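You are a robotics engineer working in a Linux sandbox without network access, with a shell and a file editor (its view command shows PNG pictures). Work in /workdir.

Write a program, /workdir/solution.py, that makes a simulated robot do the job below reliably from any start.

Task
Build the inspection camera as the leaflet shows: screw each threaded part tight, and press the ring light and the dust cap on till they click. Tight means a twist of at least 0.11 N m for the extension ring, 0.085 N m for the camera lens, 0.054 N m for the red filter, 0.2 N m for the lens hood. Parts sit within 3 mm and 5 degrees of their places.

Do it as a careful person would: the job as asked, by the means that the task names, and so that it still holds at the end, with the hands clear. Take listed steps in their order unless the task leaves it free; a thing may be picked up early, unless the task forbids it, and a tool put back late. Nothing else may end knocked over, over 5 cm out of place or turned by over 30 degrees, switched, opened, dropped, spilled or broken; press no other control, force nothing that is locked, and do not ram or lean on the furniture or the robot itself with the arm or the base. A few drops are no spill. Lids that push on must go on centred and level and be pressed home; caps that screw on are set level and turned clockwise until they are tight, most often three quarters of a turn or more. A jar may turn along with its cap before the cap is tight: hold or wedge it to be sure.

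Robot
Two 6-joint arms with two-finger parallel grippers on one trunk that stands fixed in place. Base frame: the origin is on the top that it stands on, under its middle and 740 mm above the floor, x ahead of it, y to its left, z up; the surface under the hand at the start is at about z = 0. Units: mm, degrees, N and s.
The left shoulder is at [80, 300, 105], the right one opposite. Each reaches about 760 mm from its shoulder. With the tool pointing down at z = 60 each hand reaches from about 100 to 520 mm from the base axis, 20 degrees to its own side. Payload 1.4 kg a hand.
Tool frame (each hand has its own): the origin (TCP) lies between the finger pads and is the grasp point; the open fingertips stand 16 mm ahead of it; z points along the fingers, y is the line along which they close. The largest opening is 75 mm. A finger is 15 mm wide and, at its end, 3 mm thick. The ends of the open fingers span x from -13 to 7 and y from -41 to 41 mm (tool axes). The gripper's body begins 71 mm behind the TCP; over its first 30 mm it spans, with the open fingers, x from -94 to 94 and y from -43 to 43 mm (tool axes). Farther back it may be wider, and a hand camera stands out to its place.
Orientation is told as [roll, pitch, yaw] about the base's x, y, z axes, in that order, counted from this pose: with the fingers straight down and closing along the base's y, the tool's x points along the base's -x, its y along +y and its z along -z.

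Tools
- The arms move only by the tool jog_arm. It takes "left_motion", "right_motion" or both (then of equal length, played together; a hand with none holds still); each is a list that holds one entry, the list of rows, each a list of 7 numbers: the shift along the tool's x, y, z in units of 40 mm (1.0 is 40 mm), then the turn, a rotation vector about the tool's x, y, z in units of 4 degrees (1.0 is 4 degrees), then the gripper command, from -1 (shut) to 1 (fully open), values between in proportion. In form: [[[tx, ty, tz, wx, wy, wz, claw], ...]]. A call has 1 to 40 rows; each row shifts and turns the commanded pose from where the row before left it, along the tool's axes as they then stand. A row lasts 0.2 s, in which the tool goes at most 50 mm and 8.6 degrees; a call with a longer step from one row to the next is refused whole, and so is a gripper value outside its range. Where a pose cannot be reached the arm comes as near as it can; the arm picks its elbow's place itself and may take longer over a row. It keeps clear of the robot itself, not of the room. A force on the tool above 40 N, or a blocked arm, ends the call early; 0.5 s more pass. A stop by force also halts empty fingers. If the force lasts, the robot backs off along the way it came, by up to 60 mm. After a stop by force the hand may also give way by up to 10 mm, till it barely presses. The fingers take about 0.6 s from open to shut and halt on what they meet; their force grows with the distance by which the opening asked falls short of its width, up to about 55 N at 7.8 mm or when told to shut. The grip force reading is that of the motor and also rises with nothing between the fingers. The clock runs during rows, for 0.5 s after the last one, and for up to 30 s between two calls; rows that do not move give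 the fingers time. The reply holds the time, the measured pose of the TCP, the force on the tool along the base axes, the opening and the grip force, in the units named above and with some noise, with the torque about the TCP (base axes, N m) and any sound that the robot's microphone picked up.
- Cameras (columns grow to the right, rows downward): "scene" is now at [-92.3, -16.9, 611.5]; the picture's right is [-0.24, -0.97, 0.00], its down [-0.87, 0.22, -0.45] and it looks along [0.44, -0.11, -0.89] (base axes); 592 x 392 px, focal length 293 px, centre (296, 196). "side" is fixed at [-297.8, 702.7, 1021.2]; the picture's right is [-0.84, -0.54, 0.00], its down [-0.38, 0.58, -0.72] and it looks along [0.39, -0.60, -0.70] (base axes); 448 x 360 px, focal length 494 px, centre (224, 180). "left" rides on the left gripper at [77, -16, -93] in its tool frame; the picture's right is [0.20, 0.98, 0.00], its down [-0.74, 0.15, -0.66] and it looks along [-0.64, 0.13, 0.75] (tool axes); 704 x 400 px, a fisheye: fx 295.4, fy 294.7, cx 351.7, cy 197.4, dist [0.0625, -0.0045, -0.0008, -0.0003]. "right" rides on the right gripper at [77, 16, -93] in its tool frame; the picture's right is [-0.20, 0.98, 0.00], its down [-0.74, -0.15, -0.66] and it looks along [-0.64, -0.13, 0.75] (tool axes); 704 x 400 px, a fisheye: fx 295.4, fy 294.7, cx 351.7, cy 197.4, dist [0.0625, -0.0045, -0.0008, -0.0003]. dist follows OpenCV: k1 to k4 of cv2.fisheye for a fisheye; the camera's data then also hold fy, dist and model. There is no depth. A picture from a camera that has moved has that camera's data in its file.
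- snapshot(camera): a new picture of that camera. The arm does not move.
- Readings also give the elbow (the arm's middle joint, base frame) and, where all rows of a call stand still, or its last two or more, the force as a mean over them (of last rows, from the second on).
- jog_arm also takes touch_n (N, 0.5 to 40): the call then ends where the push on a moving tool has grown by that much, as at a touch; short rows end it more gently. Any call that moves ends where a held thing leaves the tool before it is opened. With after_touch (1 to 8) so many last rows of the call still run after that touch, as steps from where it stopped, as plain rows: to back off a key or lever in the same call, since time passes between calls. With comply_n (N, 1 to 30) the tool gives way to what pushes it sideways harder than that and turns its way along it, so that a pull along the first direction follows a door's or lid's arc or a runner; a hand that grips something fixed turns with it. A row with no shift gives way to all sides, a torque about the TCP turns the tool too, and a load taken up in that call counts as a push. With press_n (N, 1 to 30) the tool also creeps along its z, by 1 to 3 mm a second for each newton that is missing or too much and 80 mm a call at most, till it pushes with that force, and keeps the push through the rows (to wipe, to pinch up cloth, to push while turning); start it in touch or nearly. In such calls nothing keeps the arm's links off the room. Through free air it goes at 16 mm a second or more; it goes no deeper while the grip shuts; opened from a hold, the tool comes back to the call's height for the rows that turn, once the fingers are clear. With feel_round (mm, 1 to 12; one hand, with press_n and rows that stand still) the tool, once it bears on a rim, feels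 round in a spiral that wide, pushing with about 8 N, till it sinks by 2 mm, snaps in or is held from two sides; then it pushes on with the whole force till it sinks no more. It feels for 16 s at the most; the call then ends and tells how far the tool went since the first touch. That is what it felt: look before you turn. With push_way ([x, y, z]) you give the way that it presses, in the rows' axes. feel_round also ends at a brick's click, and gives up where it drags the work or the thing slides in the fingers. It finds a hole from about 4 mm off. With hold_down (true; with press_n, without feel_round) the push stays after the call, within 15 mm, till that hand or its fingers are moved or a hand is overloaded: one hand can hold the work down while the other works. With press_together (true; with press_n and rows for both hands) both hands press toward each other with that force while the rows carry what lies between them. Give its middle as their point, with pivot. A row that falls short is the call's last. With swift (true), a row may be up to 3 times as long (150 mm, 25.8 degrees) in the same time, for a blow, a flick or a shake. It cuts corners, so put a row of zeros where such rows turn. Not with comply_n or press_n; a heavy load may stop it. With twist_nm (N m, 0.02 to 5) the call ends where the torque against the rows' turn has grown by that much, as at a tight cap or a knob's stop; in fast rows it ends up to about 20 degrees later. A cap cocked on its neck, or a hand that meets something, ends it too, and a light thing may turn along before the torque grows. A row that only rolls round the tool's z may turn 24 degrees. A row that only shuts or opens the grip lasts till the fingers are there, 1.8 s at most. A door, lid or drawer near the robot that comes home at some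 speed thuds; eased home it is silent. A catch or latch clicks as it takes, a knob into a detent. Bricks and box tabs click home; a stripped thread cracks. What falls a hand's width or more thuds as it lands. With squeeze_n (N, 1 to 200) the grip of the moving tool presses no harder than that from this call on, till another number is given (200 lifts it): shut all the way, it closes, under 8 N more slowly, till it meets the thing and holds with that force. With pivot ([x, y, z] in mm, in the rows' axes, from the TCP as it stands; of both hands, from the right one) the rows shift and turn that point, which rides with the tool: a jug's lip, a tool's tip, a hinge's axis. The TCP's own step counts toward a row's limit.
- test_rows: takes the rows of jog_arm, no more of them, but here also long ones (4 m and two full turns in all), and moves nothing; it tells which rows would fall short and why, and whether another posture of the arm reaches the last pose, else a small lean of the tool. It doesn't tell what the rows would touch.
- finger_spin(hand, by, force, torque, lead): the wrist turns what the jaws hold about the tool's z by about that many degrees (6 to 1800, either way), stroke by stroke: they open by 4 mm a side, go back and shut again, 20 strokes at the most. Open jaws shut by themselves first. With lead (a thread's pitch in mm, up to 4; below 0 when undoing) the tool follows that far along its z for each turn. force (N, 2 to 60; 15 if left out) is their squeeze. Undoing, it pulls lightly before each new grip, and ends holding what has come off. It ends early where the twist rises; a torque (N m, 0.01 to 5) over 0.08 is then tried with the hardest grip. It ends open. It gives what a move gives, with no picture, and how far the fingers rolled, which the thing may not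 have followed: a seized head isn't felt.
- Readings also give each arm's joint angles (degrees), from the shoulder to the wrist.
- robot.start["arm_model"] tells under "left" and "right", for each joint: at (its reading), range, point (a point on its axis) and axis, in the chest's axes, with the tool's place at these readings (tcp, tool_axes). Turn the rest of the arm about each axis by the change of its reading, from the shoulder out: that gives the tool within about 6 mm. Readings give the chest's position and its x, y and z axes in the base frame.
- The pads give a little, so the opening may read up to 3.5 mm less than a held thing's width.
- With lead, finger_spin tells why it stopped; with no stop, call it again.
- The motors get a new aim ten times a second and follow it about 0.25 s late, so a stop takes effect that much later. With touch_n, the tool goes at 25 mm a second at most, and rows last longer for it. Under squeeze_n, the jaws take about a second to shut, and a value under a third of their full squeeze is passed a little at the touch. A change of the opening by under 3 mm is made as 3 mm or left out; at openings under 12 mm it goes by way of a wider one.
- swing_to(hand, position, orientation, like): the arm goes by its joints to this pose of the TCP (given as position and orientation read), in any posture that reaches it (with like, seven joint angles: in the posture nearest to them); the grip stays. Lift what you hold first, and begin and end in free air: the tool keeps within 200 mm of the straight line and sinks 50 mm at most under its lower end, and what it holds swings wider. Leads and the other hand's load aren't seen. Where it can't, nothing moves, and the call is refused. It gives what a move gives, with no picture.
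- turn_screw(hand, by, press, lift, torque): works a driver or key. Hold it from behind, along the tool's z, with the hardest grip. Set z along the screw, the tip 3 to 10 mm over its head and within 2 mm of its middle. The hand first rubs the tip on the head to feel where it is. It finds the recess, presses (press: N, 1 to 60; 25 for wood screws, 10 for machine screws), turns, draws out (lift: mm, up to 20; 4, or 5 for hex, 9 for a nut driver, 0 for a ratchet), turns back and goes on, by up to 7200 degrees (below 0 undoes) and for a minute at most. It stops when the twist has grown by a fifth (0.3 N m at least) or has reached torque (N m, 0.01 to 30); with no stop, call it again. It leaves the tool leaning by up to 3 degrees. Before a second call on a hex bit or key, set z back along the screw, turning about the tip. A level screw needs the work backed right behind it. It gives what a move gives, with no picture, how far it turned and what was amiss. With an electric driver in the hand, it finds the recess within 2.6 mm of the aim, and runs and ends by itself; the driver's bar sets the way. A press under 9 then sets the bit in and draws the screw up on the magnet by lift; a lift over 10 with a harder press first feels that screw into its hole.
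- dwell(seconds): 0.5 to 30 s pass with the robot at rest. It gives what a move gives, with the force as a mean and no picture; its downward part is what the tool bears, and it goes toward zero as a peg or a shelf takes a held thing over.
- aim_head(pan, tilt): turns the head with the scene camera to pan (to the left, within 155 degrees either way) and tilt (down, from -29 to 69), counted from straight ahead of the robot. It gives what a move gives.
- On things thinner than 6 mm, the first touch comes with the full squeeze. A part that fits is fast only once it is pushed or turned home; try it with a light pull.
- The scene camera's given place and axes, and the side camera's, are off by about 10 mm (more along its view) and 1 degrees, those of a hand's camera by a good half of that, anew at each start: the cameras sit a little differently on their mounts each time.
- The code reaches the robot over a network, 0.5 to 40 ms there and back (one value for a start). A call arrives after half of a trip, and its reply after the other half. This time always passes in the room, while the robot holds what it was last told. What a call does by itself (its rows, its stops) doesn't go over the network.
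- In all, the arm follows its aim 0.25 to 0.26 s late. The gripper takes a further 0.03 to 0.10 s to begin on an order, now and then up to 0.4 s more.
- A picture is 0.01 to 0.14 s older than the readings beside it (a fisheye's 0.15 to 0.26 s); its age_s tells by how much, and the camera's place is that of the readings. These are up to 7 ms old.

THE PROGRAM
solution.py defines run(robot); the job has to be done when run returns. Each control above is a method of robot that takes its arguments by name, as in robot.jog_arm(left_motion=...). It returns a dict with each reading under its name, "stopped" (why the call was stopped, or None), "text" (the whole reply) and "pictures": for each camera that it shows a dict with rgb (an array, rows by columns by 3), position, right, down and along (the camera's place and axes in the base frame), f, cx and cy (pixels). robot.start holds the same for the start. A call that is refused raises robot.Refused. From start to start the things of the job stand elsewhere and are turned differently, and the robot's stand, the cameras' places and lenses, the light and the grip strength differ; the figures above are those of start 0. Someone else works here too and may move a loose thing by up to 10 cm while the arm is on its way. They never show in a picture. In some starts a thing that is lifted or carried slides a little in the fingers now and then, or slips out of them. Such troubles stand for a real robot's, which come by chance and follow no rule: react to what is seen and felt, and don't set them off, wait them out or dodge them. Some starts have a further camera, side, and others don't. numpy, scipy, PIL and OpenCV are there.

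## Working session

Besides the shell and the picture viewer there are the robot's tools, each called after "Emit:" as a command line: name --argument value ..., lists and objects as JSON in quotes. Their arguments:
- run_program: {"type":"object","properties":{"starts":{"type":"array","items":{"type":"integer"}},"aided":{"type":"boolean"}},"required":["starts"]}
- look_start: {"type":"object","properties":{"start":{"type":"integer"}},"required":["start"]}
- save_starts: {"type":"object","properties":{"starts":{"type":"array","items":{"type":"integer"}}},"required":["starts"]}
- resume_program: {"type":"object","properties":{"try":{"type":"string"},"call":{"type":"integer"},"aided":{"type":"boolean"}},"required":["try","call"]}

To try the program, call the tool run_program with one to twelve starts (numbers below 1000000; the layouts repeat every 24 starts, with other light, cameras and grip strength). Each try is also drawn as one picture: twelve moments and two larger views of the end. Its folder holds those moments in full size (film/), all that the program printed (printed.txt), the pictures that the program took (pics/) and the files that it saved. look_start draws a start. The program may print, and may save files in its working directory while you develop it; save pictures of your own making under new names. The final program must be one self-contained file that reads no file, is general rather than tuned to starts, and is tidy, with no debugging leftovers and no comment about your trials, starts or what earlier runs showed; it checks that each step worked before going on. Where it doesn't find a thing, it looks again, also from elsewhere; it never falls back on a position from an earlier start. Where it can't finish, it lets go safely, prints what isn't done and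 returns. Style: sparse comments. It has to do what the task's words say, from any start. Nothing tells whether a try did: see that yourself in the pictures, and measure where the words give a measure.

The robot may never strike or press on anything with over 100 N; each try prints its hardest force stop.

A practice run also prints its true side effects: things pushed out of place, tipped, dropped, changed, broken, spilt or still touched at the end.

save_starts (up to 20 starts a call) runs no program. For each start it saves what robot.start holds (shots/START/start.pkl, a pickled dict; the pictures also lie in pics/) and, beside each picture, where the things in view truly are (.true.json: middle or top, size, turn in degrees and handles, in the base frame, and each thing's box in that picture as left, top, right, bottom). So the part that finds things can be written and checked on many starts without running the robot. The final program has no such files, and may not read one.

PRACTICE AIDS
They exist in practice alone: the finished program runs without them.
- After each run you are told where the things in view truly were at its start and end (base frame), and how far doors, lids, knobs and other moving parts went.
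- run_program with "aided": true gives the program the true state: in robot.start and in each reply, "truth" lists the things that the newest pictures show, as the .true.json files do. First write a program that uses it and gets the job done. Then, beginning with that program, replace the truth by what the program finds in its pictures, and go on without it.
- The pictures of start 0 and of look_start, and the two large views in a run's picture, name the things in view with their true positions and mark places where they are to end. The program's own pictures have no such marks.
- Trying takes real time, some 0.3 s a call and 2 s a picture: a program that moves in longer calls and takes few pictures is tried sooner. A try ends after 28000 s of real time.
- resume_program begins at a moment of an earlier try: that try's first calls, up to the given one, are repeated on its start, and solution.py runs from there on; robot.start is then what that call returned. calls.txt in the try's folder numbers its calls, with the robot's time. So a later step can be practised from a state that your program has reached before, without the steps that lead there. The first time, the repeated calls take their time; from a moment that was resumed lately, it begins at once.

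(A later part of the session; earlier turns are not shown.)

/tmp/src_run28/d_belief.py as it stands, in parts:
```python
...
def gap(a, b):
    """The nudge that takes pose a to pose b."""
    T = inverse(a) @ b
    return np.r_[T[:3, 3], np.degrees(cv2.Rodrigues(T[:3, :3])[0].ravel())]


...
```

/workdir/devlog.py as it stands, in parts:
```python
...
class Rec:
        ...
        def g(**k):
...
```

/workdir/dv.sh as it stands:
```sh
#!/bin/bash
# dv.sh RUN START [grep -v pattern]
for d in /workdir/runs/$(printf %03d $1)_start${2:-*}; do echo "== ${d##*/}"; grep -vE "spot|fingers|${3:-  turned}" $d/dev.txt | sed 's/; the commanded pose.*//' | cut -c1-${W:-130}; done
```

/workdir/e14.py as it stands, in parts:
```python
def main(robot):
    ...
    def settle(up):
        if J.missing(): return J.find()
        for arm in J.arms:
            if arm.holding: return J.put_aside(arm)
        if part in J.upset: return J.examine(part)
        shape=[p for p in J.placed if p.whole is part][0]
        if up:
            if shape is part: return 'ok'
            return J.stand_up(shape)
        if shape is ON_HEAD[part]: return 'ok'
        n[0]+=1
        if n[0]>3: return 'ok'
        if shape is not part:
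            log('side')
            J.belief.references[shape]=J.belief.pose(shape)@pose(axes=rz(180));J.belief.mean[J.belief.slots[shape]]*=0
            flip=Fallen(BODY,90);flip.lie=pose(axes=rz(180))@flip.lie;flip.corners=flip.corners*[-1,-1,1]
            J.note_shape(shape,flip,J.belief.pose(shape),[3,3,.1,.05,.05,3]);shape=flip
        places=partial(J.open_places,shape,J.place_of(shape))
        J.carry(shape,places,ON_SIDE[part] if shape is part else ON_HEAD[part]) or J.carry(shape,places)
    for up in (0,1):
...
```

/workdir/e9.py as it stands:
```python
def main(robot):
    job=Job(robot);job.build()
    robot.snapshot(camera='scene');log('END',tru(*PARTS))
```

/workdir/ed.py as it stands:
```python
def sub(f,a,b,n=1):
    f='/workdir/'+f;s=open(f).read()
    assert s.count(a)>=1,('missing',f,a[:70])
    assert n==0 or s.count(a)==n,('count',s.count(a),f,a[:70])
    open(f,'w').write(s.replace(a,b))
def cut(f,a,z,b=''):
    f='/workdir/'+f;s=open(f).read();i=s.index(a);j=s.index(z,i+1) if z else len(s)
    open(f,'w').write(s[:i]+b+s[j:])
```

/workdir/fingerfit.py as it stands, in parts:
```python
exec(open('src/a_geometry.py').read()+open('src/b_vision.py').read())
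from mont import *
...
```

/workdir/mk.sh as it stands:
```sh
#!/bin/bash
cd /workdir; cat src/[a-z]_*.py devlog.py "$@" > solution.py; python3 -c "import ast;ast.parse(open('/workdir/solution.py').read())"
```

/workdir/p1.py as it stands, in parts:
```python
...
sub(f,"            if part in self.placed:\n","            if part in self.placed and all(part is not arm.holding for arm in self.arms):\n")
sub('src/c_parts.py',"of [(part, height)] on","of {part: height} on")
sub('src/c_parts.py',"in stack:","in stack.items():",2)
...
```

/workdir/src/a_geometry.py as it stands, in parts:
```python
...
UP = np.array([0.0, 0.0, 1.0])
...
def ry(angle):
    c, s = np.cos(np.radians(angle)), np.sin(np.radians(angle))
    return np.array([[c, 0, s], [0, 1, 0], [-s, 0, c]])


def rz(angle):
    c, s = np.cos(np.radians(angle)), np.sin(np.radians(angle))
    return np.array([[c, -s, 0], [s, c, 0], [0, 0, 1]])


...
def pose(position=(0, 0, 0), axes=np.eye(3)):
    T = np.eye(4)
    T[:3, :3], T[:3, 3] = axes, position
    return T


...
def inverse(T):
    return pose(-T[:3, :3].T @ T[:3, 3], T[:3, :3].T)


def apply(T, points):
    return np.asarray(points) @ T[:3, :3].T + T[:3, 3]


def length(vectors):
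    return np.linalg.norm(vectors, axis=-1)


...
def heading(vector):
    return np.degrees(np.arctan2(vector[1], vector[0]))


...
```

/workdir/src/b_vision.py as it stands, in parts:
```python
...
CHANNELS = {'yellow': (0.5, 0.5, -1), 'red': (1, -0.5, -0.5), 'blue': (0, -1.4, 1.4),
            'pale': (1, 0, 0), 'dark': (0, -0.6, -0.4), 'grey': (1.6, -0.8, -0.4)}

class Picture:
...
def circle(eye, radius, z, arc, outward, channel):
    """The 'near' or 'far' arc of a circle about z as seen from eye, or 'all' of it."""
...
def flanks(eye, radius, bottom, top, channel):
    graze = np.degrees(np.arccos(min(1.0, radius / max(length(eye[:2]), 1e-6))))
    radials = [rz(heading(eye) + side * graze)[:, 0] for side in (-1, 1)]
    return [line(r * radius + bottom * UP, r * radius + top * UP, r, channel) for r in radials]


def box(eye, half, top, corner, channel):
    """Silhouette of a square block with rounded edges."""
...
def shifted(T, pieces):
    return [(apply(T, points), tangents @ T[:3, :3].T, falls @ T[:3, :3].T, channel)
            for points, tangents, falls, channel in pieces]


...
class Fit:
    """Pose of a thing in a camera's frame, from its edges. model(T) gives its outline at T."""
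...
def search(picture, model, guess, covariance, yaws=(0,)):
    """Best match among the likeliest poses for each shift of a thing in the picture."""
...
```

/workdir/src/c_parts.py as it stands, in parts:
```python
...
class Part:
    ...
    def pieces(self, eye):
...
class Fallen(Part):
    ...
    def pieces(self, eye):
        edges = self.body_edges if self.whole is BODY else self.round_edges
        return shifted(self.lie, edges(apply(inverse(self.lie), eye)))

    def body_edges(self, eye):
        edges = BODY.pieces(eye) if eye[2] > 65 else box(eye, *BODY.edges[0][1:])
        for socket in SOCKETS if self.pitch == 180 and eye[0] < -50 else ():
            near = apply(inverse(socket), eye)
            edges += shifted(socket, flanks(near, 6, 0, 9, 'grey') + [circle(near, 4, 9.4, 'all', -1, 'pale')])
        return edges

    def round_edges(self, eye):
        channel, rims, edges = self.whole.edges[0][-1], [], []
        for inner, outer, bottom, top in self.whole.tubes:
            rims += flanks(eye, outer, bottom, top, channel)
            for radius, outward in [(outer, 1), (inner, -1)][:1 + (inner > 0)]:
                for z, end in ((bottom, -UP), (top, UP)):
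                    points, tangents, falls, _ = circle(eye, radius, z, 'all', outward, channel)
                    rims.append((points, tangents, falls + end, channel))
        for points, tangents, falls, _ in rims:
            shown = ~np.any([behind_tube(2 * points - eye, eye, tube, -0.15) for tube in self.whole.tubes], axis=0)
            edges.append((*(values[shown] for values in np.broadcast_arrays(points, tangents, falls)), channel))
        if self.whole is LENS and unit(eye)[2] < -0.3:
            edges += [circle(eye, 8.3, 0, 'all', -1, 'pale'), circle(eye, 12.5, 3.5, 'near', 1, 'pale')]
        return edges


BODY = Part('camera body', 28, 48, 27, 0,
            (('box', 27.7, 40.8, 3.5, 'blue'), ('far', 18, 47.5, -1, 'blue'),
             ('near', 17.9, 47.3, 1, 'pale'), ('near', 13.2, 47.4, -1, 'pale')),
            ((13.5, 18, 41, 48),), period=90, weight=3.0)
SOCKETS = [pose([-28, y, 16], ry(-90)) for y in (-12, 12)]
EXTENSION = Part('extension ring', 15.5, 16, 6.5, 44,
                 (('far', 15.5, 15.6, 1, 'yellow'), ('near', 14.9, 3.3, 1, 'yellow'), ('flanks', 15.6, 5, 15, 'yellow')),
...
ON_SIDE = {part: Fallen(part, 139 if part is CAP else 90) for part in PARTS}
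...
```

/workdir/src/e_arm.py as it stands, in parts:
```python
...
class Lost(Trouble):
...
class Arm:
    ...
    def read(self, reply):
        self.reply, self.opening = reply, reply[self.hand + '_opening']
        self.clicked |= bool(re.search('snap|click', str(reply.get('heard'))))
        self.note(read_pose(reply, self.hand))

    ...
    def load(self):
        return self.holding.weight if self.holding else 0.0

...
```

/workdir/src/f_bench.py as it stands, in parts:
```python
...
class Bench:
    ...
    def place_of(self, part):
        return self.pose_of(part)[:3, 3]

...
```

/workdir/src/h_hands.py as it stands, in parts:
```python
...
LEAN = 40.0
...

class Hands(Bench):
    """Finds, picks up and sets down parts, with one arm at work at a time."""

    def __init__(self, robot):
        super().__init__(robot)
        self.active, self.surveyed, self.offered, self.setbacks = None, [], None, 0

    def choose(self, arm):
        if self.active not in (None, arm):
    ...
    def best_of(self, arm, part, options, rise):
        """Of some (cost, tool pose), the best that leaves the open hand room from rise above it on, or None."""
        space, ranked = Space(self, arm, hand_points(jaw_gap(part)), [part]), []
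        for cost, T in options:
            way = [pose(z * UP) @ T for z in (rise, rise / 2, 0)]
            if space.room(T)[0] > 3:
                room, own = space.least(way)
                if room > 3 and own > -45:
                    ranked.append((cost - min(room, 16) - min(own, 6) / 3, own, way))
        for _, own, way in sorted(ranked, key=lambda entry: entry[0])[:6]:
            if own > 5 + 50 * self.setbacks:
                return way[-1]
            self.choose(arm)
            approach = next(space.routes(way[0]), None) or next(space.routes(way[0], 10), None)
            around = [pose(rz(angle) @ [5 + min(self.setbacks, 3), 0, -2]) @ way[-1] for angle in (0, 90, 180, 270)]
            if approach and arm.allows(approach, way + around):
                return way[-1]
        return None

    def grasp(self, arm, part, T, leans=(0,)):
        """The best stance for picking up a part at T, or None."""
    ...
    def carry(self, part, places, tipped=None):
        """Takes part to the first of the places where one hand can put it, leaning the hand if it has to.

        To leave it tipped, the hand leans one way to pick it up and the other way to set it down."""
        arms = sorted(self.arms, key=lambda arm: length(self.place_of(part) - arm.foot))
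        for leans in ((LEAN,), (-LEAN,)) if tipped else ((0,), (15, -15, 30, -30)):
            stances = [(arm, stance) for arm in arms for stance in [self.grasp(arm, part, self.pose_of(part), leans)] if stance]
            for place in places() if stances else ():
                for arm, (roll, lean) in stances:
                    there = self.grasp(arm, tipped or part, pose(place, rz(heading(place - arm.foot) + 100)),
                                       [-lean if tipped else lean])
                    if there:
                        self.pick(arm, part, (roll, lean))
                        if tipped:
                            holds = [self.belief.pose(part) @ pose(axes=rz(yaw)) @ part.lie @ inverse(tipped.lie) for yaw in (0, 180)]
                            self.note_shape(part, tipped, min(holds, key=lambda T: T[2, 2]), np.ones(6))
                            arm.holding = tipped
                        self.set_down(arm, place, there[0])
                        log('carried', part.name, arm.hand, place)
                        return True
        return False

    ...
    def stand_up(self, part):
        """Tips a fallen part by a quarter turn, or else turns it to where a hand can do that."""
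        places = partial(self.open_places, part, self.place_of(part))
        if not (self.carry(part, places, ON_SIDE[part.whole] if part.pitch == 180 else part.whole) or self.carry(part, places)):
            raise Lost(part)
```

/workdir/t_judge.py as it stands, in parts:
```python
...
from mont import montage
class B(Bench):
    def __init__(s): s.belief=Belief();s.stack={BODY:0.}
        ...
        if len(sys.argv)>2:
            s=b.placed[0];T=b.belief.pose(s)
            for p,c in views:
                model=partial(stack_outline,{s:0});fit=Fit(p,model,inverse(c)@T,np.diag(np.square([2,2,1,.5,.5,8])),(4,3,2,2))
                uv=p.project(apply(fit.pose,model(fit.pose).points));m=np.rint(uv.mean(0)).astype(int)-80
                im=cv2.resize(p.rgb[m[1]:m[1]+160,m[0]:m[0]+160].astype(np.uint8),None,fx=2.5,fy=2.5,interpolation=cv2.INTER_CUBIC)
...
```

View /workdir/v/a.png

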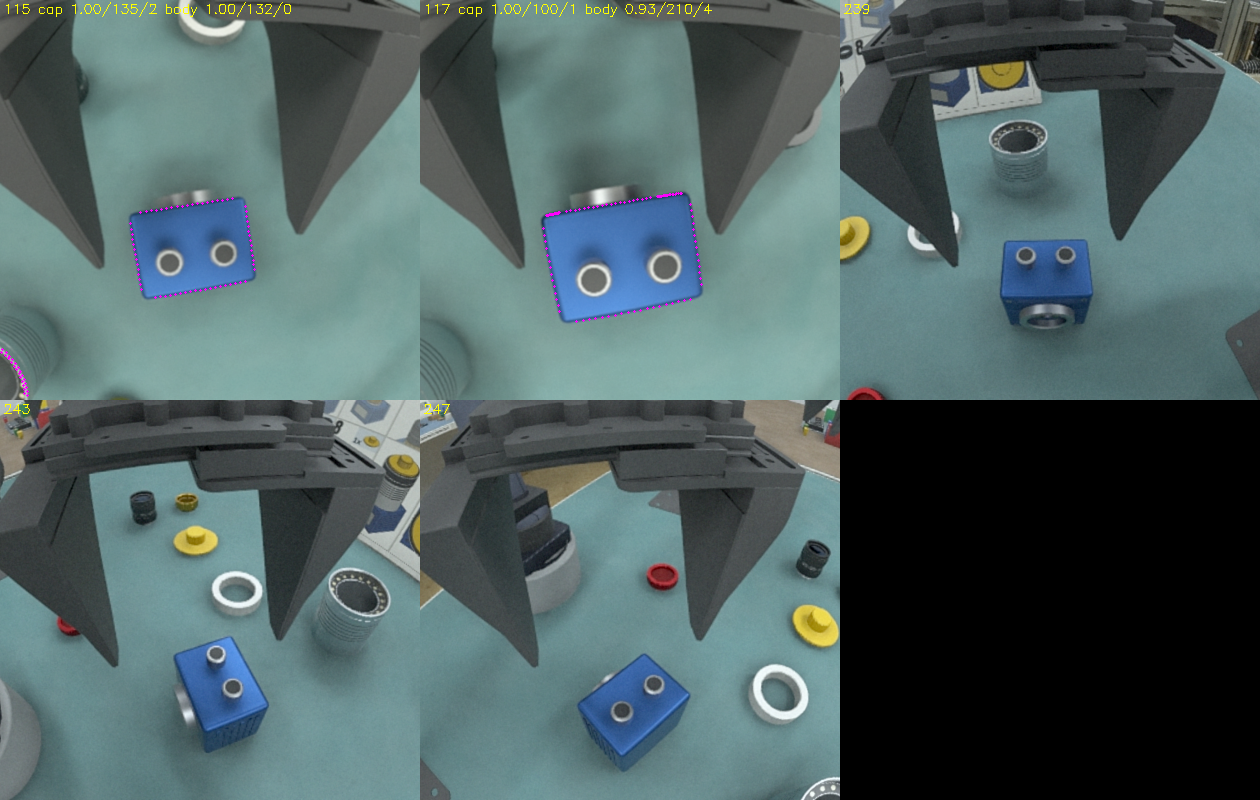

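```bash
cd /workdir; export OMP_NUM_THREADS=1; sed -i 's/^class B(Bench)/sol.tru=lambda *a:""\nclass B(Bench)/' t_judge.py; python3 t_judge.py 30.4 "[247,285]"; python3 - <<'E'
import pickle,numpy as np
for v in pickle.load(open('/tmp/views_30.4.pkl','rb')): print(v['c'],v['place'].round(1),v['truth']['centre'],[c[:3,3].round(1) for _,c in v['views']],[d['given'][:3,3].round(1) for d,_ in v['views']][:1])
E
```

```text
30.4 247  90 -16.23 0.72  | -16:6.7 163:6.6 -16:6.6 163:5.9 -16:4.3  |  |  true 90 163 3.8s
64 [186.9 -71.3   0. ] [188.0, -79.0, 33.0] [array([114.4, -50.5, 223.5]), array([ 140.1, -133.3,  217.3]), array([ 230. , -134.8,  217.2])] [array([110.6, -54.3, 214.3])]
91 [171.6 -74.5   0. ] [170.0, -81.0, 33.0] [array([ 96. , -55.7, 217.8]), array([ 129.4, -138.9,  218. ]), array([ 217.8, -137.8,  218.7])] [array([ 93.3, -59.7, 210. ])]
119 [170.5 -73.2   0. ] [170.0, -81.0, 33.0] [array([ 94.9, -54.8, 216.6]), array([ 128.3, -138.2,  218. ]), array([ 216.7, -135.9,  218. ])] [array([ 92.2, -58.7, 208.7])]
132 [190. -80.   0.] [170.0, -81.0, 33.0] [array([116.2, -57.1, 222.6]), array([ 142.2, -141.4,  218.1]), array([ 229.4, -146.9,  217.8])] [array([111.7, -60.2, 213.9])]
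200 [168.6 -72.2   0. ] [168.0, -80.0, 33.0] [array([ 92.9, -53.5, 218.7]), array([ 126.4, -137.9,  217.6]), array([ 214.6, -134.5,  217.5])] [array([ 90.1, -57.1, 210.9])]
247 [171.2 -73.2   0. ] [169.0, -80.0, 33.0] [array([ 96.5, -53.1, 217.7]), array([ 129.1, -137. ,  217. ]), array([ 216.1, -136.2,  217.3])] [array([ 93.5, -56.3, 210. ])]
285 [188.4 -89.6   0. ] [165.0, -88.0, 33.0] [array([115.1, -64.8, 218. ]), array([ 140.5, -150.1,  217.6]), array([ 228.8, -155.2,  217.6])] [array([111.7, -67.8, 209.4])]
334 [170.8 -88.7   0. ] [169.0, -96.0, 33.0] [array([ 96.2, -67.1, 219.1]), array([ 126.1, -152.5,  217.5]), array([ 215.3, -153.1,  219.1])] [array([ 93. , -70.3, 210.6])]
369 [ 188.3 -106.     0. ] [164.0, -104.0, 33.0] [array([116.5, -77.4, 217.2]), array([ 136.8, -164.8,  218.2]), array([ 224.4, -173. ,  217.7])] [array([112.7, -80.2, 207.9])]Traceback (most recent call last):
  File "/workdir/t_judge.py", line 24, in <module>
    im=cv2.resize(p.rgb[m[1]:m[1]+160,m[0]:m[0]+160].astype(np.uint8),None,fx=2.5,fy=2.5,interpolation=cv2.INTER_CUBIC)
cv2.error: OpenCV(4.12.0) /io/opencv/modules/imgproc/src/resize.cpp:4208: error: (-215:Assertion failed) !ssize.empty() in function 'resize'
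```

```bash
cd /workdir; export OMP_NUM_THREADS=1; sed -i 's/astype(int)-80$/astype(int).clip(80,None)-80/' t_judge.py; python3 t_judge.py 30.4 "[247,285]"
```

```text
30.4 247  90 -16.23 0.72  | -16:6.7 163:6.6 -16:6.6 163:5.9 -16:4.3  |  |  true 90 163 2.4s
30.4 285  90 158.45 0.86  | 158:8.8 -21:8.2 -21:8.1 158:7.7 158:6.8  | 67:3.2 |  true 90 158 2.4s
```

View /workdir/v/a.png

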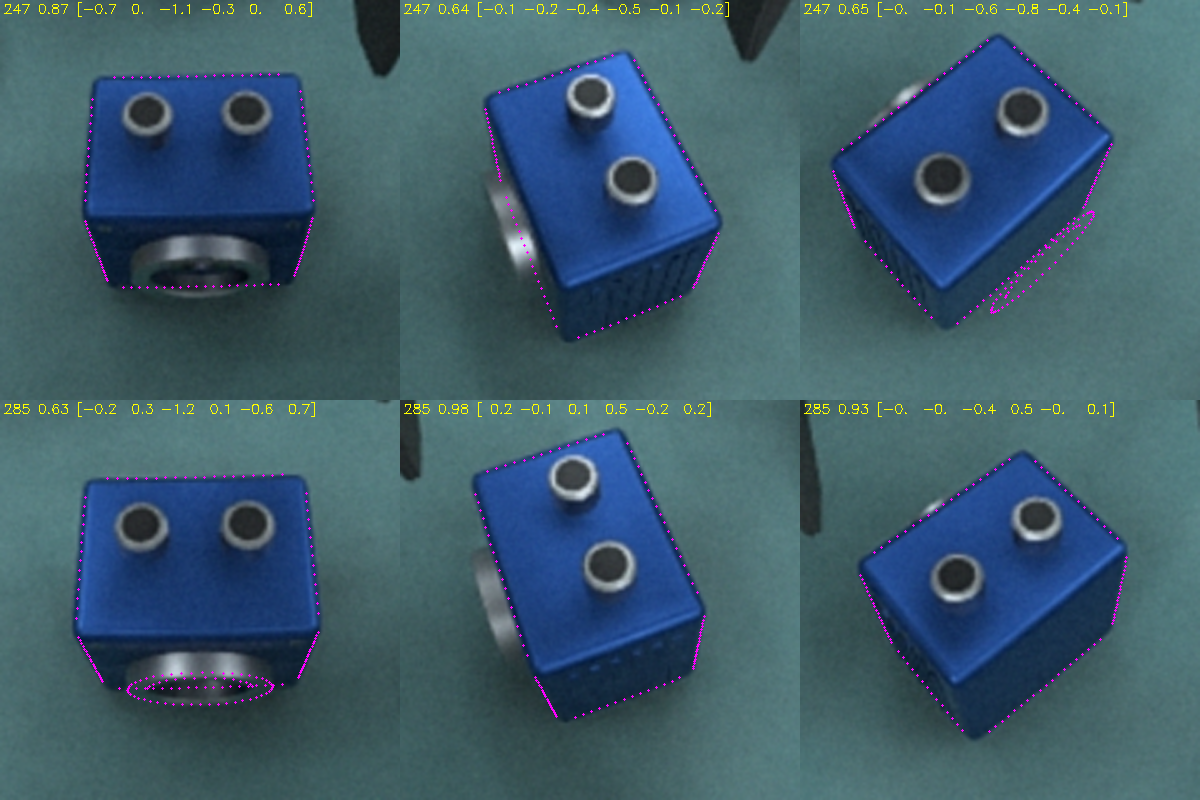

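```bash
cd /workdir; export OMP_NUM_THREADS=1; python3 - <<'E'
from ed import *
sub('src/b_vision.py',"'grey': (1.6, -0.8, -0.4)}","'grey': (1.6, -0.8, -0.4), 'metal': (0.4, -0.1, -0.05)}")
cut('src/c_parts.py','    def body_edges','    def round_edges','''    def body_edges(self, eye):
        edges = box(eye, *BODY.edges[0][1:]) if self.pitch else BODY.pieces(eye)
        if self.pitch == 90 and eye[2] > 20:
            collar, tangents = circle([-26, 0, 0], 18, 44.5, 'near', 1, 'metal')[:2]
            edges += [(collar + 3.2 * end, tangents, end, 'metal') for end in (-UP, UP)]
        for socket in SOCKETS if self.pitch == 180 and eye[0] < -15 else ():
            near = apply(inverse(socket), eye)
            rim, tangents = circle(near, 5.5, 4.8, 'near', 1, 'metal')[:2]
            edges += shifted(socket, flanks(near, 5.5, 0, 9, 'metal')
                             + [(rim + 4.3 * end, tangents, end, 'metal') for end in (-UP, UP)])
        return edges

''')
E
python3 t_judge.py '30.*' | cut -c1-170
```

```text
30.1 64  180 17.55 0.72  | -72:3.3 | 17:5.5 -72:5.3 107:5.1 -162:4.9 107:4.1  |  true 180 -73 3.3s
30.1 77  180 17.68 0.92 17:4.2 | -72:4.0 107:4.0 107:3.5 -72:3.4 107:3.1 | 17:9.0 -72:8.9 107:8.2 -162:7.7 107:6.5  |  true 180 -73 3.4s
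30.1 109  90 -27.29 0.94  | -27:9.7 -27:9.6 152:8.4 152:8.3 | 62:3.7 63:3.6 -27:3.5 -27:3.4 152:3.3 15 |  true 90 -28 3.7s
30.1 147  0 73.92 0.89 73:12.1 -15:6.6 56:3.8 3:3.8 | 73:3.5 | -16:5.9 72:5.9 162:5.1 -106:5.0 72:3.2 |  true 0 -17 3.3s
30.2 62  90 126.62 0.82  | 126:8.1 126:8.0 -53:7.6 126:7.6 -53:7.5  |  |  true 90 126 2.5s
30.2 92  90 126.54 0.83  | 126:8.3 126:8.3 126:8.2 -53:7.5 -53:6.3  |  |  true 90 126 2.4s
30.2 120  90 126.62 0.84  | 126:8.4 126:8.3 126:8.2 -53:7.6 -53:7.5  |  |  true 90 126 2.6s
30.2 133  90 126.65 0.91  | 126:9.5 126:9.2 -53:8.4 126:7.0 -53:6.1  |  |  true 90 126 2.5s
30.2 161  0 2.30 0.94 2:13.1 2:7.6 78:4.9 22:4.1 | 2:3.7 -177:3.0 | 2:7.8 -177:7.5 -87:6.9 -177:6.7 -87:6.4  |  true 0 2 2.5s
30.3 69  90 153.79 0.89  | 153:9.2 153:9.2 -26:7.8 -26:7.8 153:5.6  |  |  true 90 154 2.6s
30.3 98  90 96.25 0.85  | 96:8.6 96:8.5 -83:7.9 -83:7.8 96:6.2 |  |  true 90 96 2.5s
30.3 125  180 44.91 0.94 45:4.8 45:4.8 |  | 44:9.3 134:9.3 44:9.2 134:9.2 -45:8.1 -4 |  true 180 136 2.5s
30.3 138  180 44.74 0.95 45:6.0 45:5.8 | 135:3.3 135:3.2 -44:3.1 | 44:9.5 44:9.5 134:9.4 134:9.4 -45:8.6 -4 |  true 180 136 2.4s
30.3 174  90 -24.84 0.91  | -24:9.2 -24:9.2 155:7.6 155:7.6 -24:6.6  |  |  true 90 -25 2.8s
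30.3 204  0 70.82 0.88 70:11.8 70:11.8 -19:8.6 13:3.4 |  | 70:5.6 160:4.9 -19:4.6 -109:4.4 160:3.3 |  true 0 -19 3.3s
30.4 64  90 160.09 0.84  | 160:8.5 160:8.5 160:8.4 -19:7.2 -19:7.0  |  |  true 90 159 3.3s
30.4 91  90 163.89 0.85  | 163:8.5 163:8.5 -16:7.1 -16:7.0 163:5.2  |  |  true 90 163 2.5s
30.4 119  90 163.75 0.85  | 163:8.5 163:8.4 -16:7.1 -16:7.1 -16:5.1  |  |  true 90 163 2.5s
30.4 132  90 163.56 0.92  | 163:9.7 163:9.7 163:9.4 -16:8.5 -16:8.4  | 73:3.0 |  true 90 163 2.4s
30.4 200  90 163.71 0.84  | 163:8.4 163:8.3 -16:7.2 -16:7.1 163:4.8  |  |  true 90 163 2.4s
30.4 247  90 163.97 0.83  | 163:8.3 163:8.3 -16:6.8 -16:6.8 163:6.3  |  |  true 90 163 2.5s
30.4 285  90 158.41 0.92  | 158:9.7 158:9.7 158:8.9 -21:8.5 -21:8.5  | 67:3.2 |  true 90 158 3.0s
30.4 334  90 161.83 0.85  | 161:8.5 161:8.5 161:8.5 -18:7.1 -18:7.0  |  |  true 90 161 2.5s
30.4 369  90 156.58 0.93  | 156:9.8 156:9.8 -23:8.6 -23:8.6 -23:5.2  | 65:3.2 |  true 90 156 2.5s
```

```bash
cd /workdir; export OMP_NUM_THREADS=1; python3 - <<'E'
from ed import *
sub('t_judge.py',"T=b.belief.pose(s)\n","T=b.belief.pose(s);T=pose(T[:3,3],rz(v['truth']['yaw']-90))\n")
E
python3 t_judge.py '30.[13]' "[64,138]" | cut -c1-170
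```

```text
30.1 64  180 17.55 0.72  | -72:3.3 | 17:5.5 -72:5.3 107:5.1 -162:4.9 107:4.1  |  true 180 -73 3.7s
30.3 138  180 44.74 0.95 45:6.0 45:5.8 | 135:3.3 135:3.2 -44:3.1 | 44:9.5 44:9.5 134:9.4 134:9.4 -45:8.6 -4 |  true 180 136 3.4s
```

View /workdir/v/a.png

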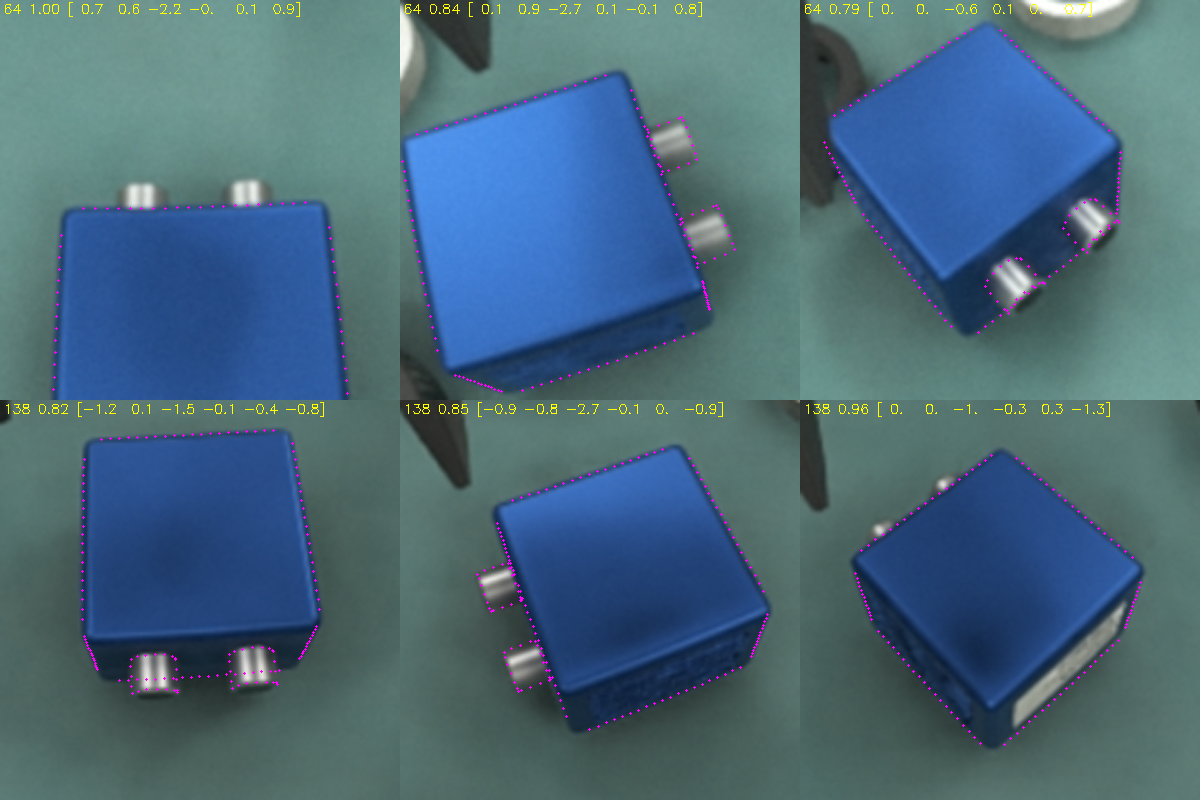

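```bash
cd /workdir; export OMP_NUM_THREADS=1; python3 - <<'E'
from ed import *
f='src/c_parts.py'
cut(f,"        if self.pitch == 90 and eye[2] > 20:",'    def round_edges','''        for T, radius, span in STUBS.get(self.pitch, ()):
            crest, tangents = circle([-1.45 * radius, 0, 0], radius, 0, 'near', 1, 'metal')[:2]
            edges += shifted(T, [(crest, tangents, -UP, 'metal'), (crest + span * UP, tangents, UP, 'metal')])
        return edges

''')
sub(f,"SOCKETS = [pose([-28, y, 16], ry(-90)) for y in (-12, 12)]\n","""# What sticks out sideways from the fallen body, as (foot, radius, length): its collar, or its two sockets.
STUBS = {90: [(pose(41.3 * UP), 18, 6.4)], 180: [(pose([-28.5, y, 16], ry(-90)), 5.5, 8.6) for y in (-12, 12)]}
""")
sub(f,"('box', 27.7, 40.8, 3.5, 'blue')","('box', 27.6, 40.7, 3, 'blue')")
E
python3 t_judge.py '30.*' | cut -c1-170
cat > t_box.py <<'E'
from fr import *
from mont import load
import sol
S=[]
for run in ('28.52','28.55','28.58','28.61'):
    d=load(run)
    for e in [e for e in d['log'] if any(f['name']=='camera body' and f['support']>.8 and f['count']>200 for f in e.get('fits',[]))][:24:2]:
        (h,p),=e['r']['pictures'].items();p=dict(p);p['rgb']=cv2.imdecode(p['png'],1)
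        S.append((Picture(p),[f for f in e['fits'] if f['name']=='camera body'][-1]['pose']))
old={};exec(re.search(r'def box.*?return pieces\n',open('/tmp/src_run28/b_vision.py').read(),re.S)[0],vars(sol),old);new=sol.box
def fits(fn,par):
    sol.box=fn;BODY.edges=(('box',*par,'blue'),)+BODY.edges[1:]
    return [Fit(p,partial(stack_outline,{BODY:0}),T,np.diag(np.square([2,2,2,1,1,3])),(4,3,2,2)) for p,T in S]
F0=fits(old['box'],(27.3,40.4,2));print(len(S),np.mean([f.support for f in F0]))
for par in((27.9,41,4),(27.6,40.7,3),(27.4,40.6,3),(27.4,40.5,2)):
    F=fits(new,par);g=np.array([gap(a.pose,b.pose) for a,b in zip(F0,F)]);print(par,np.mean([f.support for f in F]),g.mean(0),g.std(0))
E
python3 t_box.py
```

```text
30.1 64  180 -72.32 0.68  |  | -72:5.5 17:4.6 -162:4.5 17:4.4 107:4.3 - |  true 180 -73 2.8s
30.1 77  180 -72.27 0.88 17:4.4 | 107:3.5 -72:3.1 | -72:9.0 -162:8.3 107:7.9 17:7.8 -72:6.2  |  true 180 -73 2.7s
30.1 109  90 -27.22 0.86  | -27:9.0 -27:9.0 152:7.8 152:7.7 | 152:3.2 152:3.1 |  true 90 -28 2.6s
30.1 147  0 73.87 0.89 73:12.1 -16:7.9 3:3.9 57:3.7 | 72:3.1 | 163:5.8 -16:5.5 72:5.3 -106:5.2 163:3.5 |  true 0 -17 2.7s
30.2 62  90 126.55 0.79  | 126:7.8 126:7.8 -53:6.7 -53:6.6 126:6.2  |  |  true 90 126 2.5s
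30.2 92  90 126.48 0.80  | 126:8.0 126:8.0 126:8.0 -53:6.4 -53:6.3  |  |  true 90 126 2.6s
30.2 120  90 126.65 0.81  | 126:8.1 126:8.1 126:8.0 -53:6.5 -53:6.4  |  |  true 90 126 2.5s
30.2 133  90 126.72 0.87  | 126:9.1 126:8.8 -53:7.2 126:6.8 -53:5.2  |  |  true 90 126 2.5s
30.2 161  0 2.30 0.94 2:13.1 2:7.6 77:5.1 22:4.1 |  | -177:7.9 -177:7.4 -87:7.0 92:6.8 2:6.4 2 |  true 0 2 2.5s
30.3 69  90 153.76 0.85  | 153:8.9 153:8.9 -26:6.7 -26:6.7 153:6.2  |  |  true 90 154 3.2s
30.3 98  90 96.26 0.82  | 96:8.4 96:8.2 -83:6.8 -83:6.8 96:5.7 -83 |  |  true 90 96 2.8s
30.3 125  180 134.90 0.92 45:4.8 45:4.8 |  | 134:9.6 134:9.4 44:8.5 44:8.4 -135:8.2 - |  true 180 136 3.2s
30.3 138  180 134.95 0.93 45:5.6 45:5.5 |  | 134:9.8 134:9.8 44:8.7 44:8.6 -135:8.4 - |  true 180 136 3.1s
30.3 174  90 -24.80 0.82  | -24:8.3 -24:8.2 155:7.1 155:7.1 -24:5.3  |  |  true 90 -25 2.6s
30.3 204  0 70.85 0.88 70:11.8 70:11.8 -19:8.6 14:3.5 |  | 160:5.6 70:5.0 -109:4.9 -19:4.7 |  true 0 -19 2.7s
30.4 64  90 160.12 0.81  | 160:8.2 160:8.2 160:8.1 -19:6.2 -19:6.2 |  |  true 90 159 2.6s
30.4 91  90 163.85 0.80  | 163:8.1 163:8.0 -16:6.1 -16:6.1 163:4.5  |  |  true 90 163 2.6s
30.4 119  90 163.54 0.81  | 163:8.2 163:8.1 -16:6.0 -16:6.0 163:4.6  |  |  true 90 163 3.3s
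30.4 132  90 163.61 0.88  | 163:9.3 163:9.2 -16:7.3 163:6.9 -16:5.4  |  |  true 90 163 2.9s
30.4 200  90 163.75 0.80  | 163:8.0 163:7.9 -16:5.9 -16:5.9 163:4.3  |  |  true 90 163 2.4s
30.4 247  90 163.96 0.80  | 163:8.0 163:8.0 163:6.9 -15:6.0 -16:5.9 |  |  true 90 163 2.5s
30.4 285  90 158.46 0.88  | 158:9.3 158:9.3 158:8.7 -21:7.4 -21:5.3 |  |  true 90 158 2.4s
30.4 334  90 161.73 0.82  | 161:8.3 161:8.2 161:8.2 -18:6.1 -18:5.3  |  |  true 90 161 2.4s
30.4 369  90 156.60 0.88  | 156:9.3 156:9.2 -23:7.3 156:5.8 -23:5.6 |  |  true 90 156 2.5sTraceback (most recent call last):
  File "/workdir/t_box.py", line 6, in <module>
    d=load(run)
  File "/workdir/mont.py", line 6, in load
    f=folder(run)+'/log.pkl'
      ~~~~~~^^^^^
  File "/workdir/mont.py", line 4, in folder
    return sorted(glob.glob(f'/workdir/runs/{int(a):03d}_'+(f'start{b}' if b else '*')))[0]
           ~~~~~~~~~~~~~~~~~~~~~~~~~~~~~~~~~~~~~~~~~~~~~~~~~~~~~~~~~~~~~~~~~~~~~~~~~~~~~^^^
IndexError: list index out of range
```

```bash
cd /workdir; export OMP_NUM_THREADS=1; ls runs | grep -E '^02[5-8]' | tr '\n' ' '; sed -i "s/for run in (.*/for run in ['28.'+f.split('start')[-1] for f in sorted(glob.glob('runs\/028_*'))[::3]]:/" t_box.py; python3 t_box.py
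```

```text
025_start16 025_start19 025_start26 025_start27 025_start29 025_start32 026_start33 026_start34 026_start35 026_start36 026_start37 026_start38 026_start39 026_start40 027_start35 027_start41 027_start42 027_start43 027_start44 027_start45 027_start46 027_start47 028_start49 028_start50 028_start51 028_start53 028_start56 028_start57 028_start58 028_start59 028_start60 028_start61 028_start62 028_start63 48 0.7920502780503161
(27.9, 41, 4) 0.7857096793181729 [ 0.07  0.06 -0.73  0.05  0.01 -0.03] [0.43 0.45 0.33 0.22 0.19 0.16]
(27.6, 40.7, 3) 0.7889476010838963 [ 0.01  0.03 -0.05  0.04 -0.01 -0.02] [0.19 0.19 0.2  0.15 0.17 0.11]
(27.4, 40.6, 3) 0.7885852530687342 [-0.06  0.02  0.76  0.03 -0.02  0.  ] [0.26 0.21 0.21 0.17 0.18 0.1 ]
(27.4, 40.5, 2) 0.7891925364305661 [ 0.    0.01  0.17  0.02 -0.02  0.  ] [0.13 0.11 0.15 0.14 0.17 0.09]
```

```bash
cd /workdir; export OMP_NUM_THREADS=1; python3 - <<'E'
from ed import *
f='src/h_hands.py'
sub(f,"if room > 3 and own > -45:","if room > 3 + 10 * abs(T[2, 0]) and own > -45:")
sub(f,'''                    there = self.grasp(arm, tipped or part, pose(place, rz(heading(place - arm.foot) + 100)),
                                       [-lean if tipped else lean])
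''','''                    there = self.grasp(arm, tipped or part, crosswise(arm, place), [-lean if tipped else lean])
''')
sub(f,'''class Hands(Bench):''','''def crosswise(arm, place, turn=0):
    return pose(place, rz(heading(place - arm.foot) + 100 + turn))


class Hands(Bench):''')
cut(f,"        places = partial(self.open_places, part, self.place_of(part))\n",None,'''        places = partial(self.open_places, part, self.place_of(part))

        def roomy():
            return (place for place in places() for arm in self.arms
                    if all(self.grasp(arm, part, crosswise(arm, place, turn), [LEAN]) for turn in (0, 180)))

        tipped = ON_SIDE[part.whole] if part.pitch == 180 else part.whole
        if not (self.carry(part, places, tipped) or self.carry(part, roomy)):
            raise Lost(part)
''')
sub('e14.py',"or J.carry(shape,places)","or J.carry(shape,lambda:(p for p in places() if length(p-J.place_of(shape))>90))")
E
./mk.sh e14.py
```

```text
(no output)
```

Emit:
run_program --starts '[4,5,6,7,8]' --aided true

```text
start 4: the program ran to its end; ended at 329 s after 201 calls; force stops 0; side effects: none; picture: runs/031_start4/film.png
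truly, at the start (base frame, mm): camera body middle [215.0, -95.0, 24.0], turned 80.0 degrees; diffuser ring middle [262.0, -1.0, 6.0], turned -7.0 degrees; extension ring middle [325.0, 170.0, 8.0], turned -143.0 degrees; camera lens middle [262.0, 180.0, 19.0], turned 125.0 degrees; red filter middle [118.0, 68.0, 6.0], turned 22.0 degrees; ring light middle [306.0, -96.0, 29.0], turned 104.0 degrees; lens hood middle [332.0, -243.0, 11.0], turned -31.0 degrees; dust cap middle [282.0, 93.0, 10.0], turned -15.0 degrees; leaflet middle [558.0, 42.0, 133.0], turned -94.0 degrees
truly, at the end (base frame, mm): camera body middle [303.0, -366.0, 24.0], turned 86.0 degrees; diffuser ring middle [262.0, -1.0, 6.0], turned -7.0 degrees; extension ring middle [325.0, 170.0, 8.0], turned -143.0 degrees; camera lens middle [262.0, 180.0, 19.0], turned 125.0 degrees; red filter middle [118.0, 68.0, 6.0], turned 22.0 degrees; ring light middle [308.0, -96.0, 29.0], turned 104.0 degrees; lens hood middle [332.0, -243.0, 11.0], turned -31.0 degrees; dust cap middle [282.0, 93.0, 10.0], turned -15.0 degrees

start 5: the program ran to its end; ended at 279 s after 174 calls; force stops 0; side effects: none; picture: runs/031_start5/film.png
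truly, at the start (base frame, mm): camera body middle [120.0, -11.0, 24.0], turned -96.0 degrees; diffuser ring middle [154.0, -184.0, 6.0], turned -24.0 degrees; extension ring middle [301.0, 85.0, 8.0], turned 147.0 degrees; camera lens middle [142.0, -99.0, 19.0], turned 24.0 degrees; red filter middle [309.0, 184.0, 6.0], turned -28.0 degrees; ring light middle [245.0, -6.0, 29.0], turned 8.0 degrees; lens hood middle [127.0, 109.0, 11.0], turned 65.0 degrees; dust cap middle [184.0, 292.0, 10.0], turned -78.0 degrees; leaflet middle [497.0, -80.0, 133.0], turned -98.0 degrees
truly, at the end (base frame, mm): camera body middle [272.0, -120.0, 24.0], turned 51.0 degrees; diffuser ring middle [154.0, -184.0, 6.0], turned -24.0 degrees; extension ring middle [301.0, 85.0, 8.0], turned 147.0 degrees; camera lens middle [142.0, -99.0, 19.0], turned 24.0 degrees; red filter middle [309.0, 184.0, 6.0], turned -28.0 degrees; ring light middle [317.0, 28.0, 29.0], turned -2.0 degrees; lens hood middle [127.0, 109.0, 11.0], turned 65.0 degrees; dust cap middle [184.0, 292.0, 10.0], turned -78.0 degrees; leaflet middle [497.0, -80.0, 133.0], turned -98.0 degrees

start 6: the program ran to its end; ended at 239 s after 153 calls; force stops 0; side effects: none; picture: runs/031_start6/film.png
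truly, at the start (base frame, mm): camera body middle [211.0, -147.0, 24.0], turned 159.0 degrees; diffuser ring middle [306.0, -173.0, 6.0], turned -93.0 degrees; extension ring middle [127.0, 131.0, 8.0], turned -81.0 degrees; camera lens middle [393.0, 132.0, 19.0], turned 18.0 degrees; red filter middle [261.0, 133.0, 6.0], turned -8.0 degrees; ring light middle [389.0, -297.0, 29.0], turned 105.0 degrees; lens hood middle [299.0, 56.0, 11.0], turned -59.0 degrees; dust cap middle [389.0, -39.0, 10.0], turned -114.0 degrees; leaflet middle [565.0, -77.0, 133.0], turned -91.0 degrees
truly, at the end (base frame, mm): camera body middle [198.0, -102.0, 24.0], turned 67.0 degrees; diffuser ring middle [306.0, -173.0, 6.0], turned -93.0 degrees; extension ring middle [127.0, 131.0, 8.0], turned -81.0 degrees; camera lens middle [393.0, 132.0, 19.0], turned 18.0 degrees; red filter middle [261.0, 133.0, 6.0], turned -8.0 degrees; ring light middle [389.0, -297.0, 29.0], turned 105.0 degrees; lens hood middle [299.0, 56.0, 11.0], turned -59.0 degrees; dust cap middle [389.0, -39.0, 10.0], turned -114.0 degrees; leaflet middle [565.0, -77.0, 133.0], turned -91.0 degrees

start 7: the program ran to its end; ended at 238 s after 144 calls; force stops 0; side effects: none; picture: runs/031_start7/film.png
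truly, at the start (base frame, mm): camera body middle [271.0, 188.0, 24.0], turned -176.0 degrees; diffuser ring middle [284.0, -26.0, 6.0], turned 125.0 degrees; extension ring middle [365.0, 97.0, 8.0], turned -116.0 degrees; camera lens middle [284.0, -181.0, 19.0], turned -140.0 degrees; red filter middle [149.0, 87.0, 6.0], turned -143.0 degrees; ring light middle [182.0, -21.0, 29.0], turned -23.0 degrees; lens hood middle [283.0, -337.0, 11.0], turned 9.0 degrees; dust cap middle [405.0, -11.0, 10.0], turned -145.0 degrees; leaflet middle [572.0, -69.0, 133.0], turned -92.0 degrees
truly, at the end (base frame, mm): camera body middle [384.0, 342.0, 24.0], turned 17.0 degrees; diffuser ring middle [284.0, -26.0, 6.0], turned 125.0 degrees; extension ring middle [365.0, 97.0, 8.0], turned -116.0 degrees; camera lens middle [284.0, -181.0, 19.0], turned -140.0 degrees; red filter middle [149.0, 87.0, 6.0], turned -143.0 degrees; ring light middle [182.0, -21.0, 29.0], turned -23.0 degrees; lens hood middle [283.0, -337.0, 11.0], turned 9.0 degrees; dust cap middle [405.0, -11.0, 10.0], turned -145.0 degrees; leaflet middle [572.0, -69.0, 133.0], turned -92.0 degrees

start 8: the program ran to its end; ended at 385 s after 223 calls; force stops 0; side effects: none; picture: runs/031_start8/film.png
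truly, at the start (base frame, mm): camera body middle [333.0, -73.0, 24.0], turned 66.0 degrees; diffuser ring middle [281.0, -292.0, 6.0], turned -15.0 degrees; extension ring middle [235.0, -48.0, 8.0], turned -2.0 degrees; camera lens middle [307.0, -168.0, 19.0], turned -68.0 degrees; red filter middle [301.0, 177.0, 6.0], turned 109.0 degrees; ring light middle [172.0, -354.0, 29.0], turned 109.0 degrees; lens hood middle [235.0, -203.0, 11.0], turned -95.0 degrees; dust cap middle [225.0, -119.0, 10.0], turned -157.0 degrees; leaflet middle [553.0, -233.0, 133.0], turned -80.0 degrees
truly, at the end (base frame, mm): camera body middle [369.0, 309.0, 24.0], turned 16.0 degrees; diffuser ring middle [281.0, -292.0, 6.0], turned -15.0 degrees; extension ring middle [235.0, -48.0, 8.0], turned -2.0 degrees; camera lens middle [307.0, -168.0, 19.0], turned -68.0 degrees; red filter middle [301.0, 177.0, 6.0], turned 109.0 degrees; ring light middle [172.0, -354.0, 29.0], turned 109.0 degrees; lens hood middle [235.0, -203.0, 11.0], turned -95.0 degrees; dust cap middle [225.0, -119.0, 10.0], turned -157.0 degrees; leaflet middle [553.0, -233.0, 133.0], turned -80.0 degrees
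```

```bash
cd /workdir; W=250 ./dv.sh 31 '*' 'tested|VIEW' | sed 's/camera body//; s/\(judged  [0-9]* [-0-9.]* [0-9.]*\).*| body/\1 body/'
```

```text
== 031_start4
c45 picked  right 129.01 40.00 55.70
c56 carried  right [220.00 -186.00 0.00]
c65 judged  90 135.69 0.78 body 215,-194,0 y-135 t90
c65 side
c74 picked  right 100.79 0.00 55.70
c84 carried  right [156.00 -122.00 0.00]
c93 judged  90 161.74 0.82 body 152,-128,0 y-109 t90
c93 side
c108 unsettled [-0.28 -1.44 -1.28]
c109 picked  right -79.24 40.00 55.70
c119 carried  right [252.00 -330.00 0.00]
c128 judged  180 90.62 0.93 body 240,-320,0 y-180 t180
c128 RESULT 0 body 240,-320,0 y-180 t180
c141 judged  180 90.64 0.92 body 240,-320,0 y-180 t180
c151 picked  right 98.43 40.00 55.70
c161 carried  right [380.00 -362.00 0.00]
c170 judged  90 -90.71 0.86 body 366,-357,0 y-1 t90
c182 picked  right -80.73 40.00 55.70
c192 carried  right [316.00 -362.00 0.00]
c201 judged  0 -3.39 0.94 body 307,-366,0 y86 t0
c201 RESULT 1 body 307,-366,0 y86 t0
== 031_start5
c26 TROUBLE the ring light is not where it was ring 301,85,0 y147 t0 | body 116,-11,0 y-96 t0
c57 picked  right -86.69 40.00 55.70
c67 carried  right [268.00 -90.00 0.00]
c76 judged  90 147.19 0.83 body 274,-88,0 y-123 t90
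c76 side
c84 picked  right 101.78 0.00 55.70
c94 carried  right [332.00 -154.00 0.00]
c103 judged  90 127.97 0.80 body 338,-153,0 y-142 t90
c103 side
c114 picked  right 99.91 0.00 55.70
c124 carried  right [268.00 -218.00 0.00]
c133 judged  90 120.72 0.81 body 275,-218,0 y-149 t90
c133 RESULT 0 body 275,-218,0 y-149 t90
c146 judged  90 120.68 0.86 body 275,-218,0 y-149 t90
c155 picked  right 99.69 40.00 55.70
c165 carried  right [268.00 -122.00 0.00]
c174 judged  0 50.60 0.91 body 275,-123,0 y51 t0
c174 RESULT 1 body 275,-123,0 y51 t0
== 031_start6
c37 GONE lens 393,132,0 y18 t0
c37 TROUBLE something has been moved ring 127,131,0 y-81 t0 | body 213,-143,0 y159 t0
c56 picked  right -69.58 40.00 55.60
c67 carried  right [236.00 -58.00 0.00]
c77 judged  90 158.03 0.79 body 253,-76,0 y-5 t90
c77 side
c87 bad grip 64.50
c87 TROUBLE the  is not where it was ring 127,131,0 y-81 t0 | body 259,-67,0 y89 t90
c106 judged  90 157.97 0.85 body 255,-71,0 y-5 t90
c106 RESULT 0 body 255,-71,0 y-5 t90
c119 judged  90 157.86 0.85 body 255,-71,0 y-5 t90
c133 picked  right 103.87 40.00 55.60
c144 carried  right [188.00 -106.00 0.00]
c153 judged  0 66.68 0.96 body 202,-104,0 y67 t0
c153 RESULT 1 body 202,-104,0 y67 t0
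== 031_start7
c49 unsettled [-4.14 -0.45 -2.61]
c50 picked  left 121.66 40.00 55.80
c60 carried  left [268.00 246.00 0.00]
c69 judged  180 -94.85 0.65 body 273,281,0 y-4 t180
c69 RESULT 0 body 273,281,0 y-4 t180
c82 judged  180 -94.73 0.91 body 273,281,0 y-4 t180
c93 picked  left -91.89 40.00 55.80
c103 carried  left [252.00 342.00 0.00]
c112 judged  90 -66.97 0.87 body 253,349,0 y23 t90
c125 picked  left -80.42 40.00 55.80
c135 carried  left [380.00 342.00 0.00]
c144 judged  0 16.74 0.95 body 385,338,0 y17 t0
c144 RESULT 1 body 385,338,0 y17 t0
== 031_start8
c58 picked  right 118.33 40.00 55.80
c68 carried  right [316.00 22.00 0.00]
c79 judged  180 -110.22 0.02 body 379,93,0 y-116 t90
c79 TROUBLE the  is not where it was ring 235,-48,0 y-2 t0 | body 379,93,0 y-116 t90
c95 judged  90 154.06 0.91 body 379,93,0 y-116 t90
c95 side
c105 picked  left 7.16 0.00 55.80
c115 carried  left [284.00 70.00 0.00]
c124 judged  90 -126.21 0.88 body 287,72,0 y-36 t90
c124 side
c133 picked  left 99.76 40.00 55.80
c143 carried  left [380.00 102.00 0.00]
c152 judged  180 67.80 0.90 body 385,113,0 y158 t180
c152 RESULT 0 body 385,113,0 y158 t180
c165 judged  180 67.51 0.91 body 385,113,0 y158 t180
c174 picked  left 98.73 40.00 55.80
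c184 carried  left [380.00 262.00 0.00]
c193 judged  90 -88.79 0.87 body 380,265,0 y1 t90
c203 picked  left -82.12 40.00 55.80
c206   ! jog_arm stopped in row 13 (left hand): the held thing left the tool
c207 TROUBLE the  is not where it was ring 235,-48,0 y-2 t0 | body 370,305,0 y16 t0
c223 judged  0 15.76 0.95 body 370,305,0 y16 t0
c223 RESULT 1 body 370,305,0 y16 t0
```

```bash
cd /workdir; ./mk.sh e9.py; rm -rf /tmp/src_run32; cp -r src /tmp/src_run32
```

```text
(no output)
```

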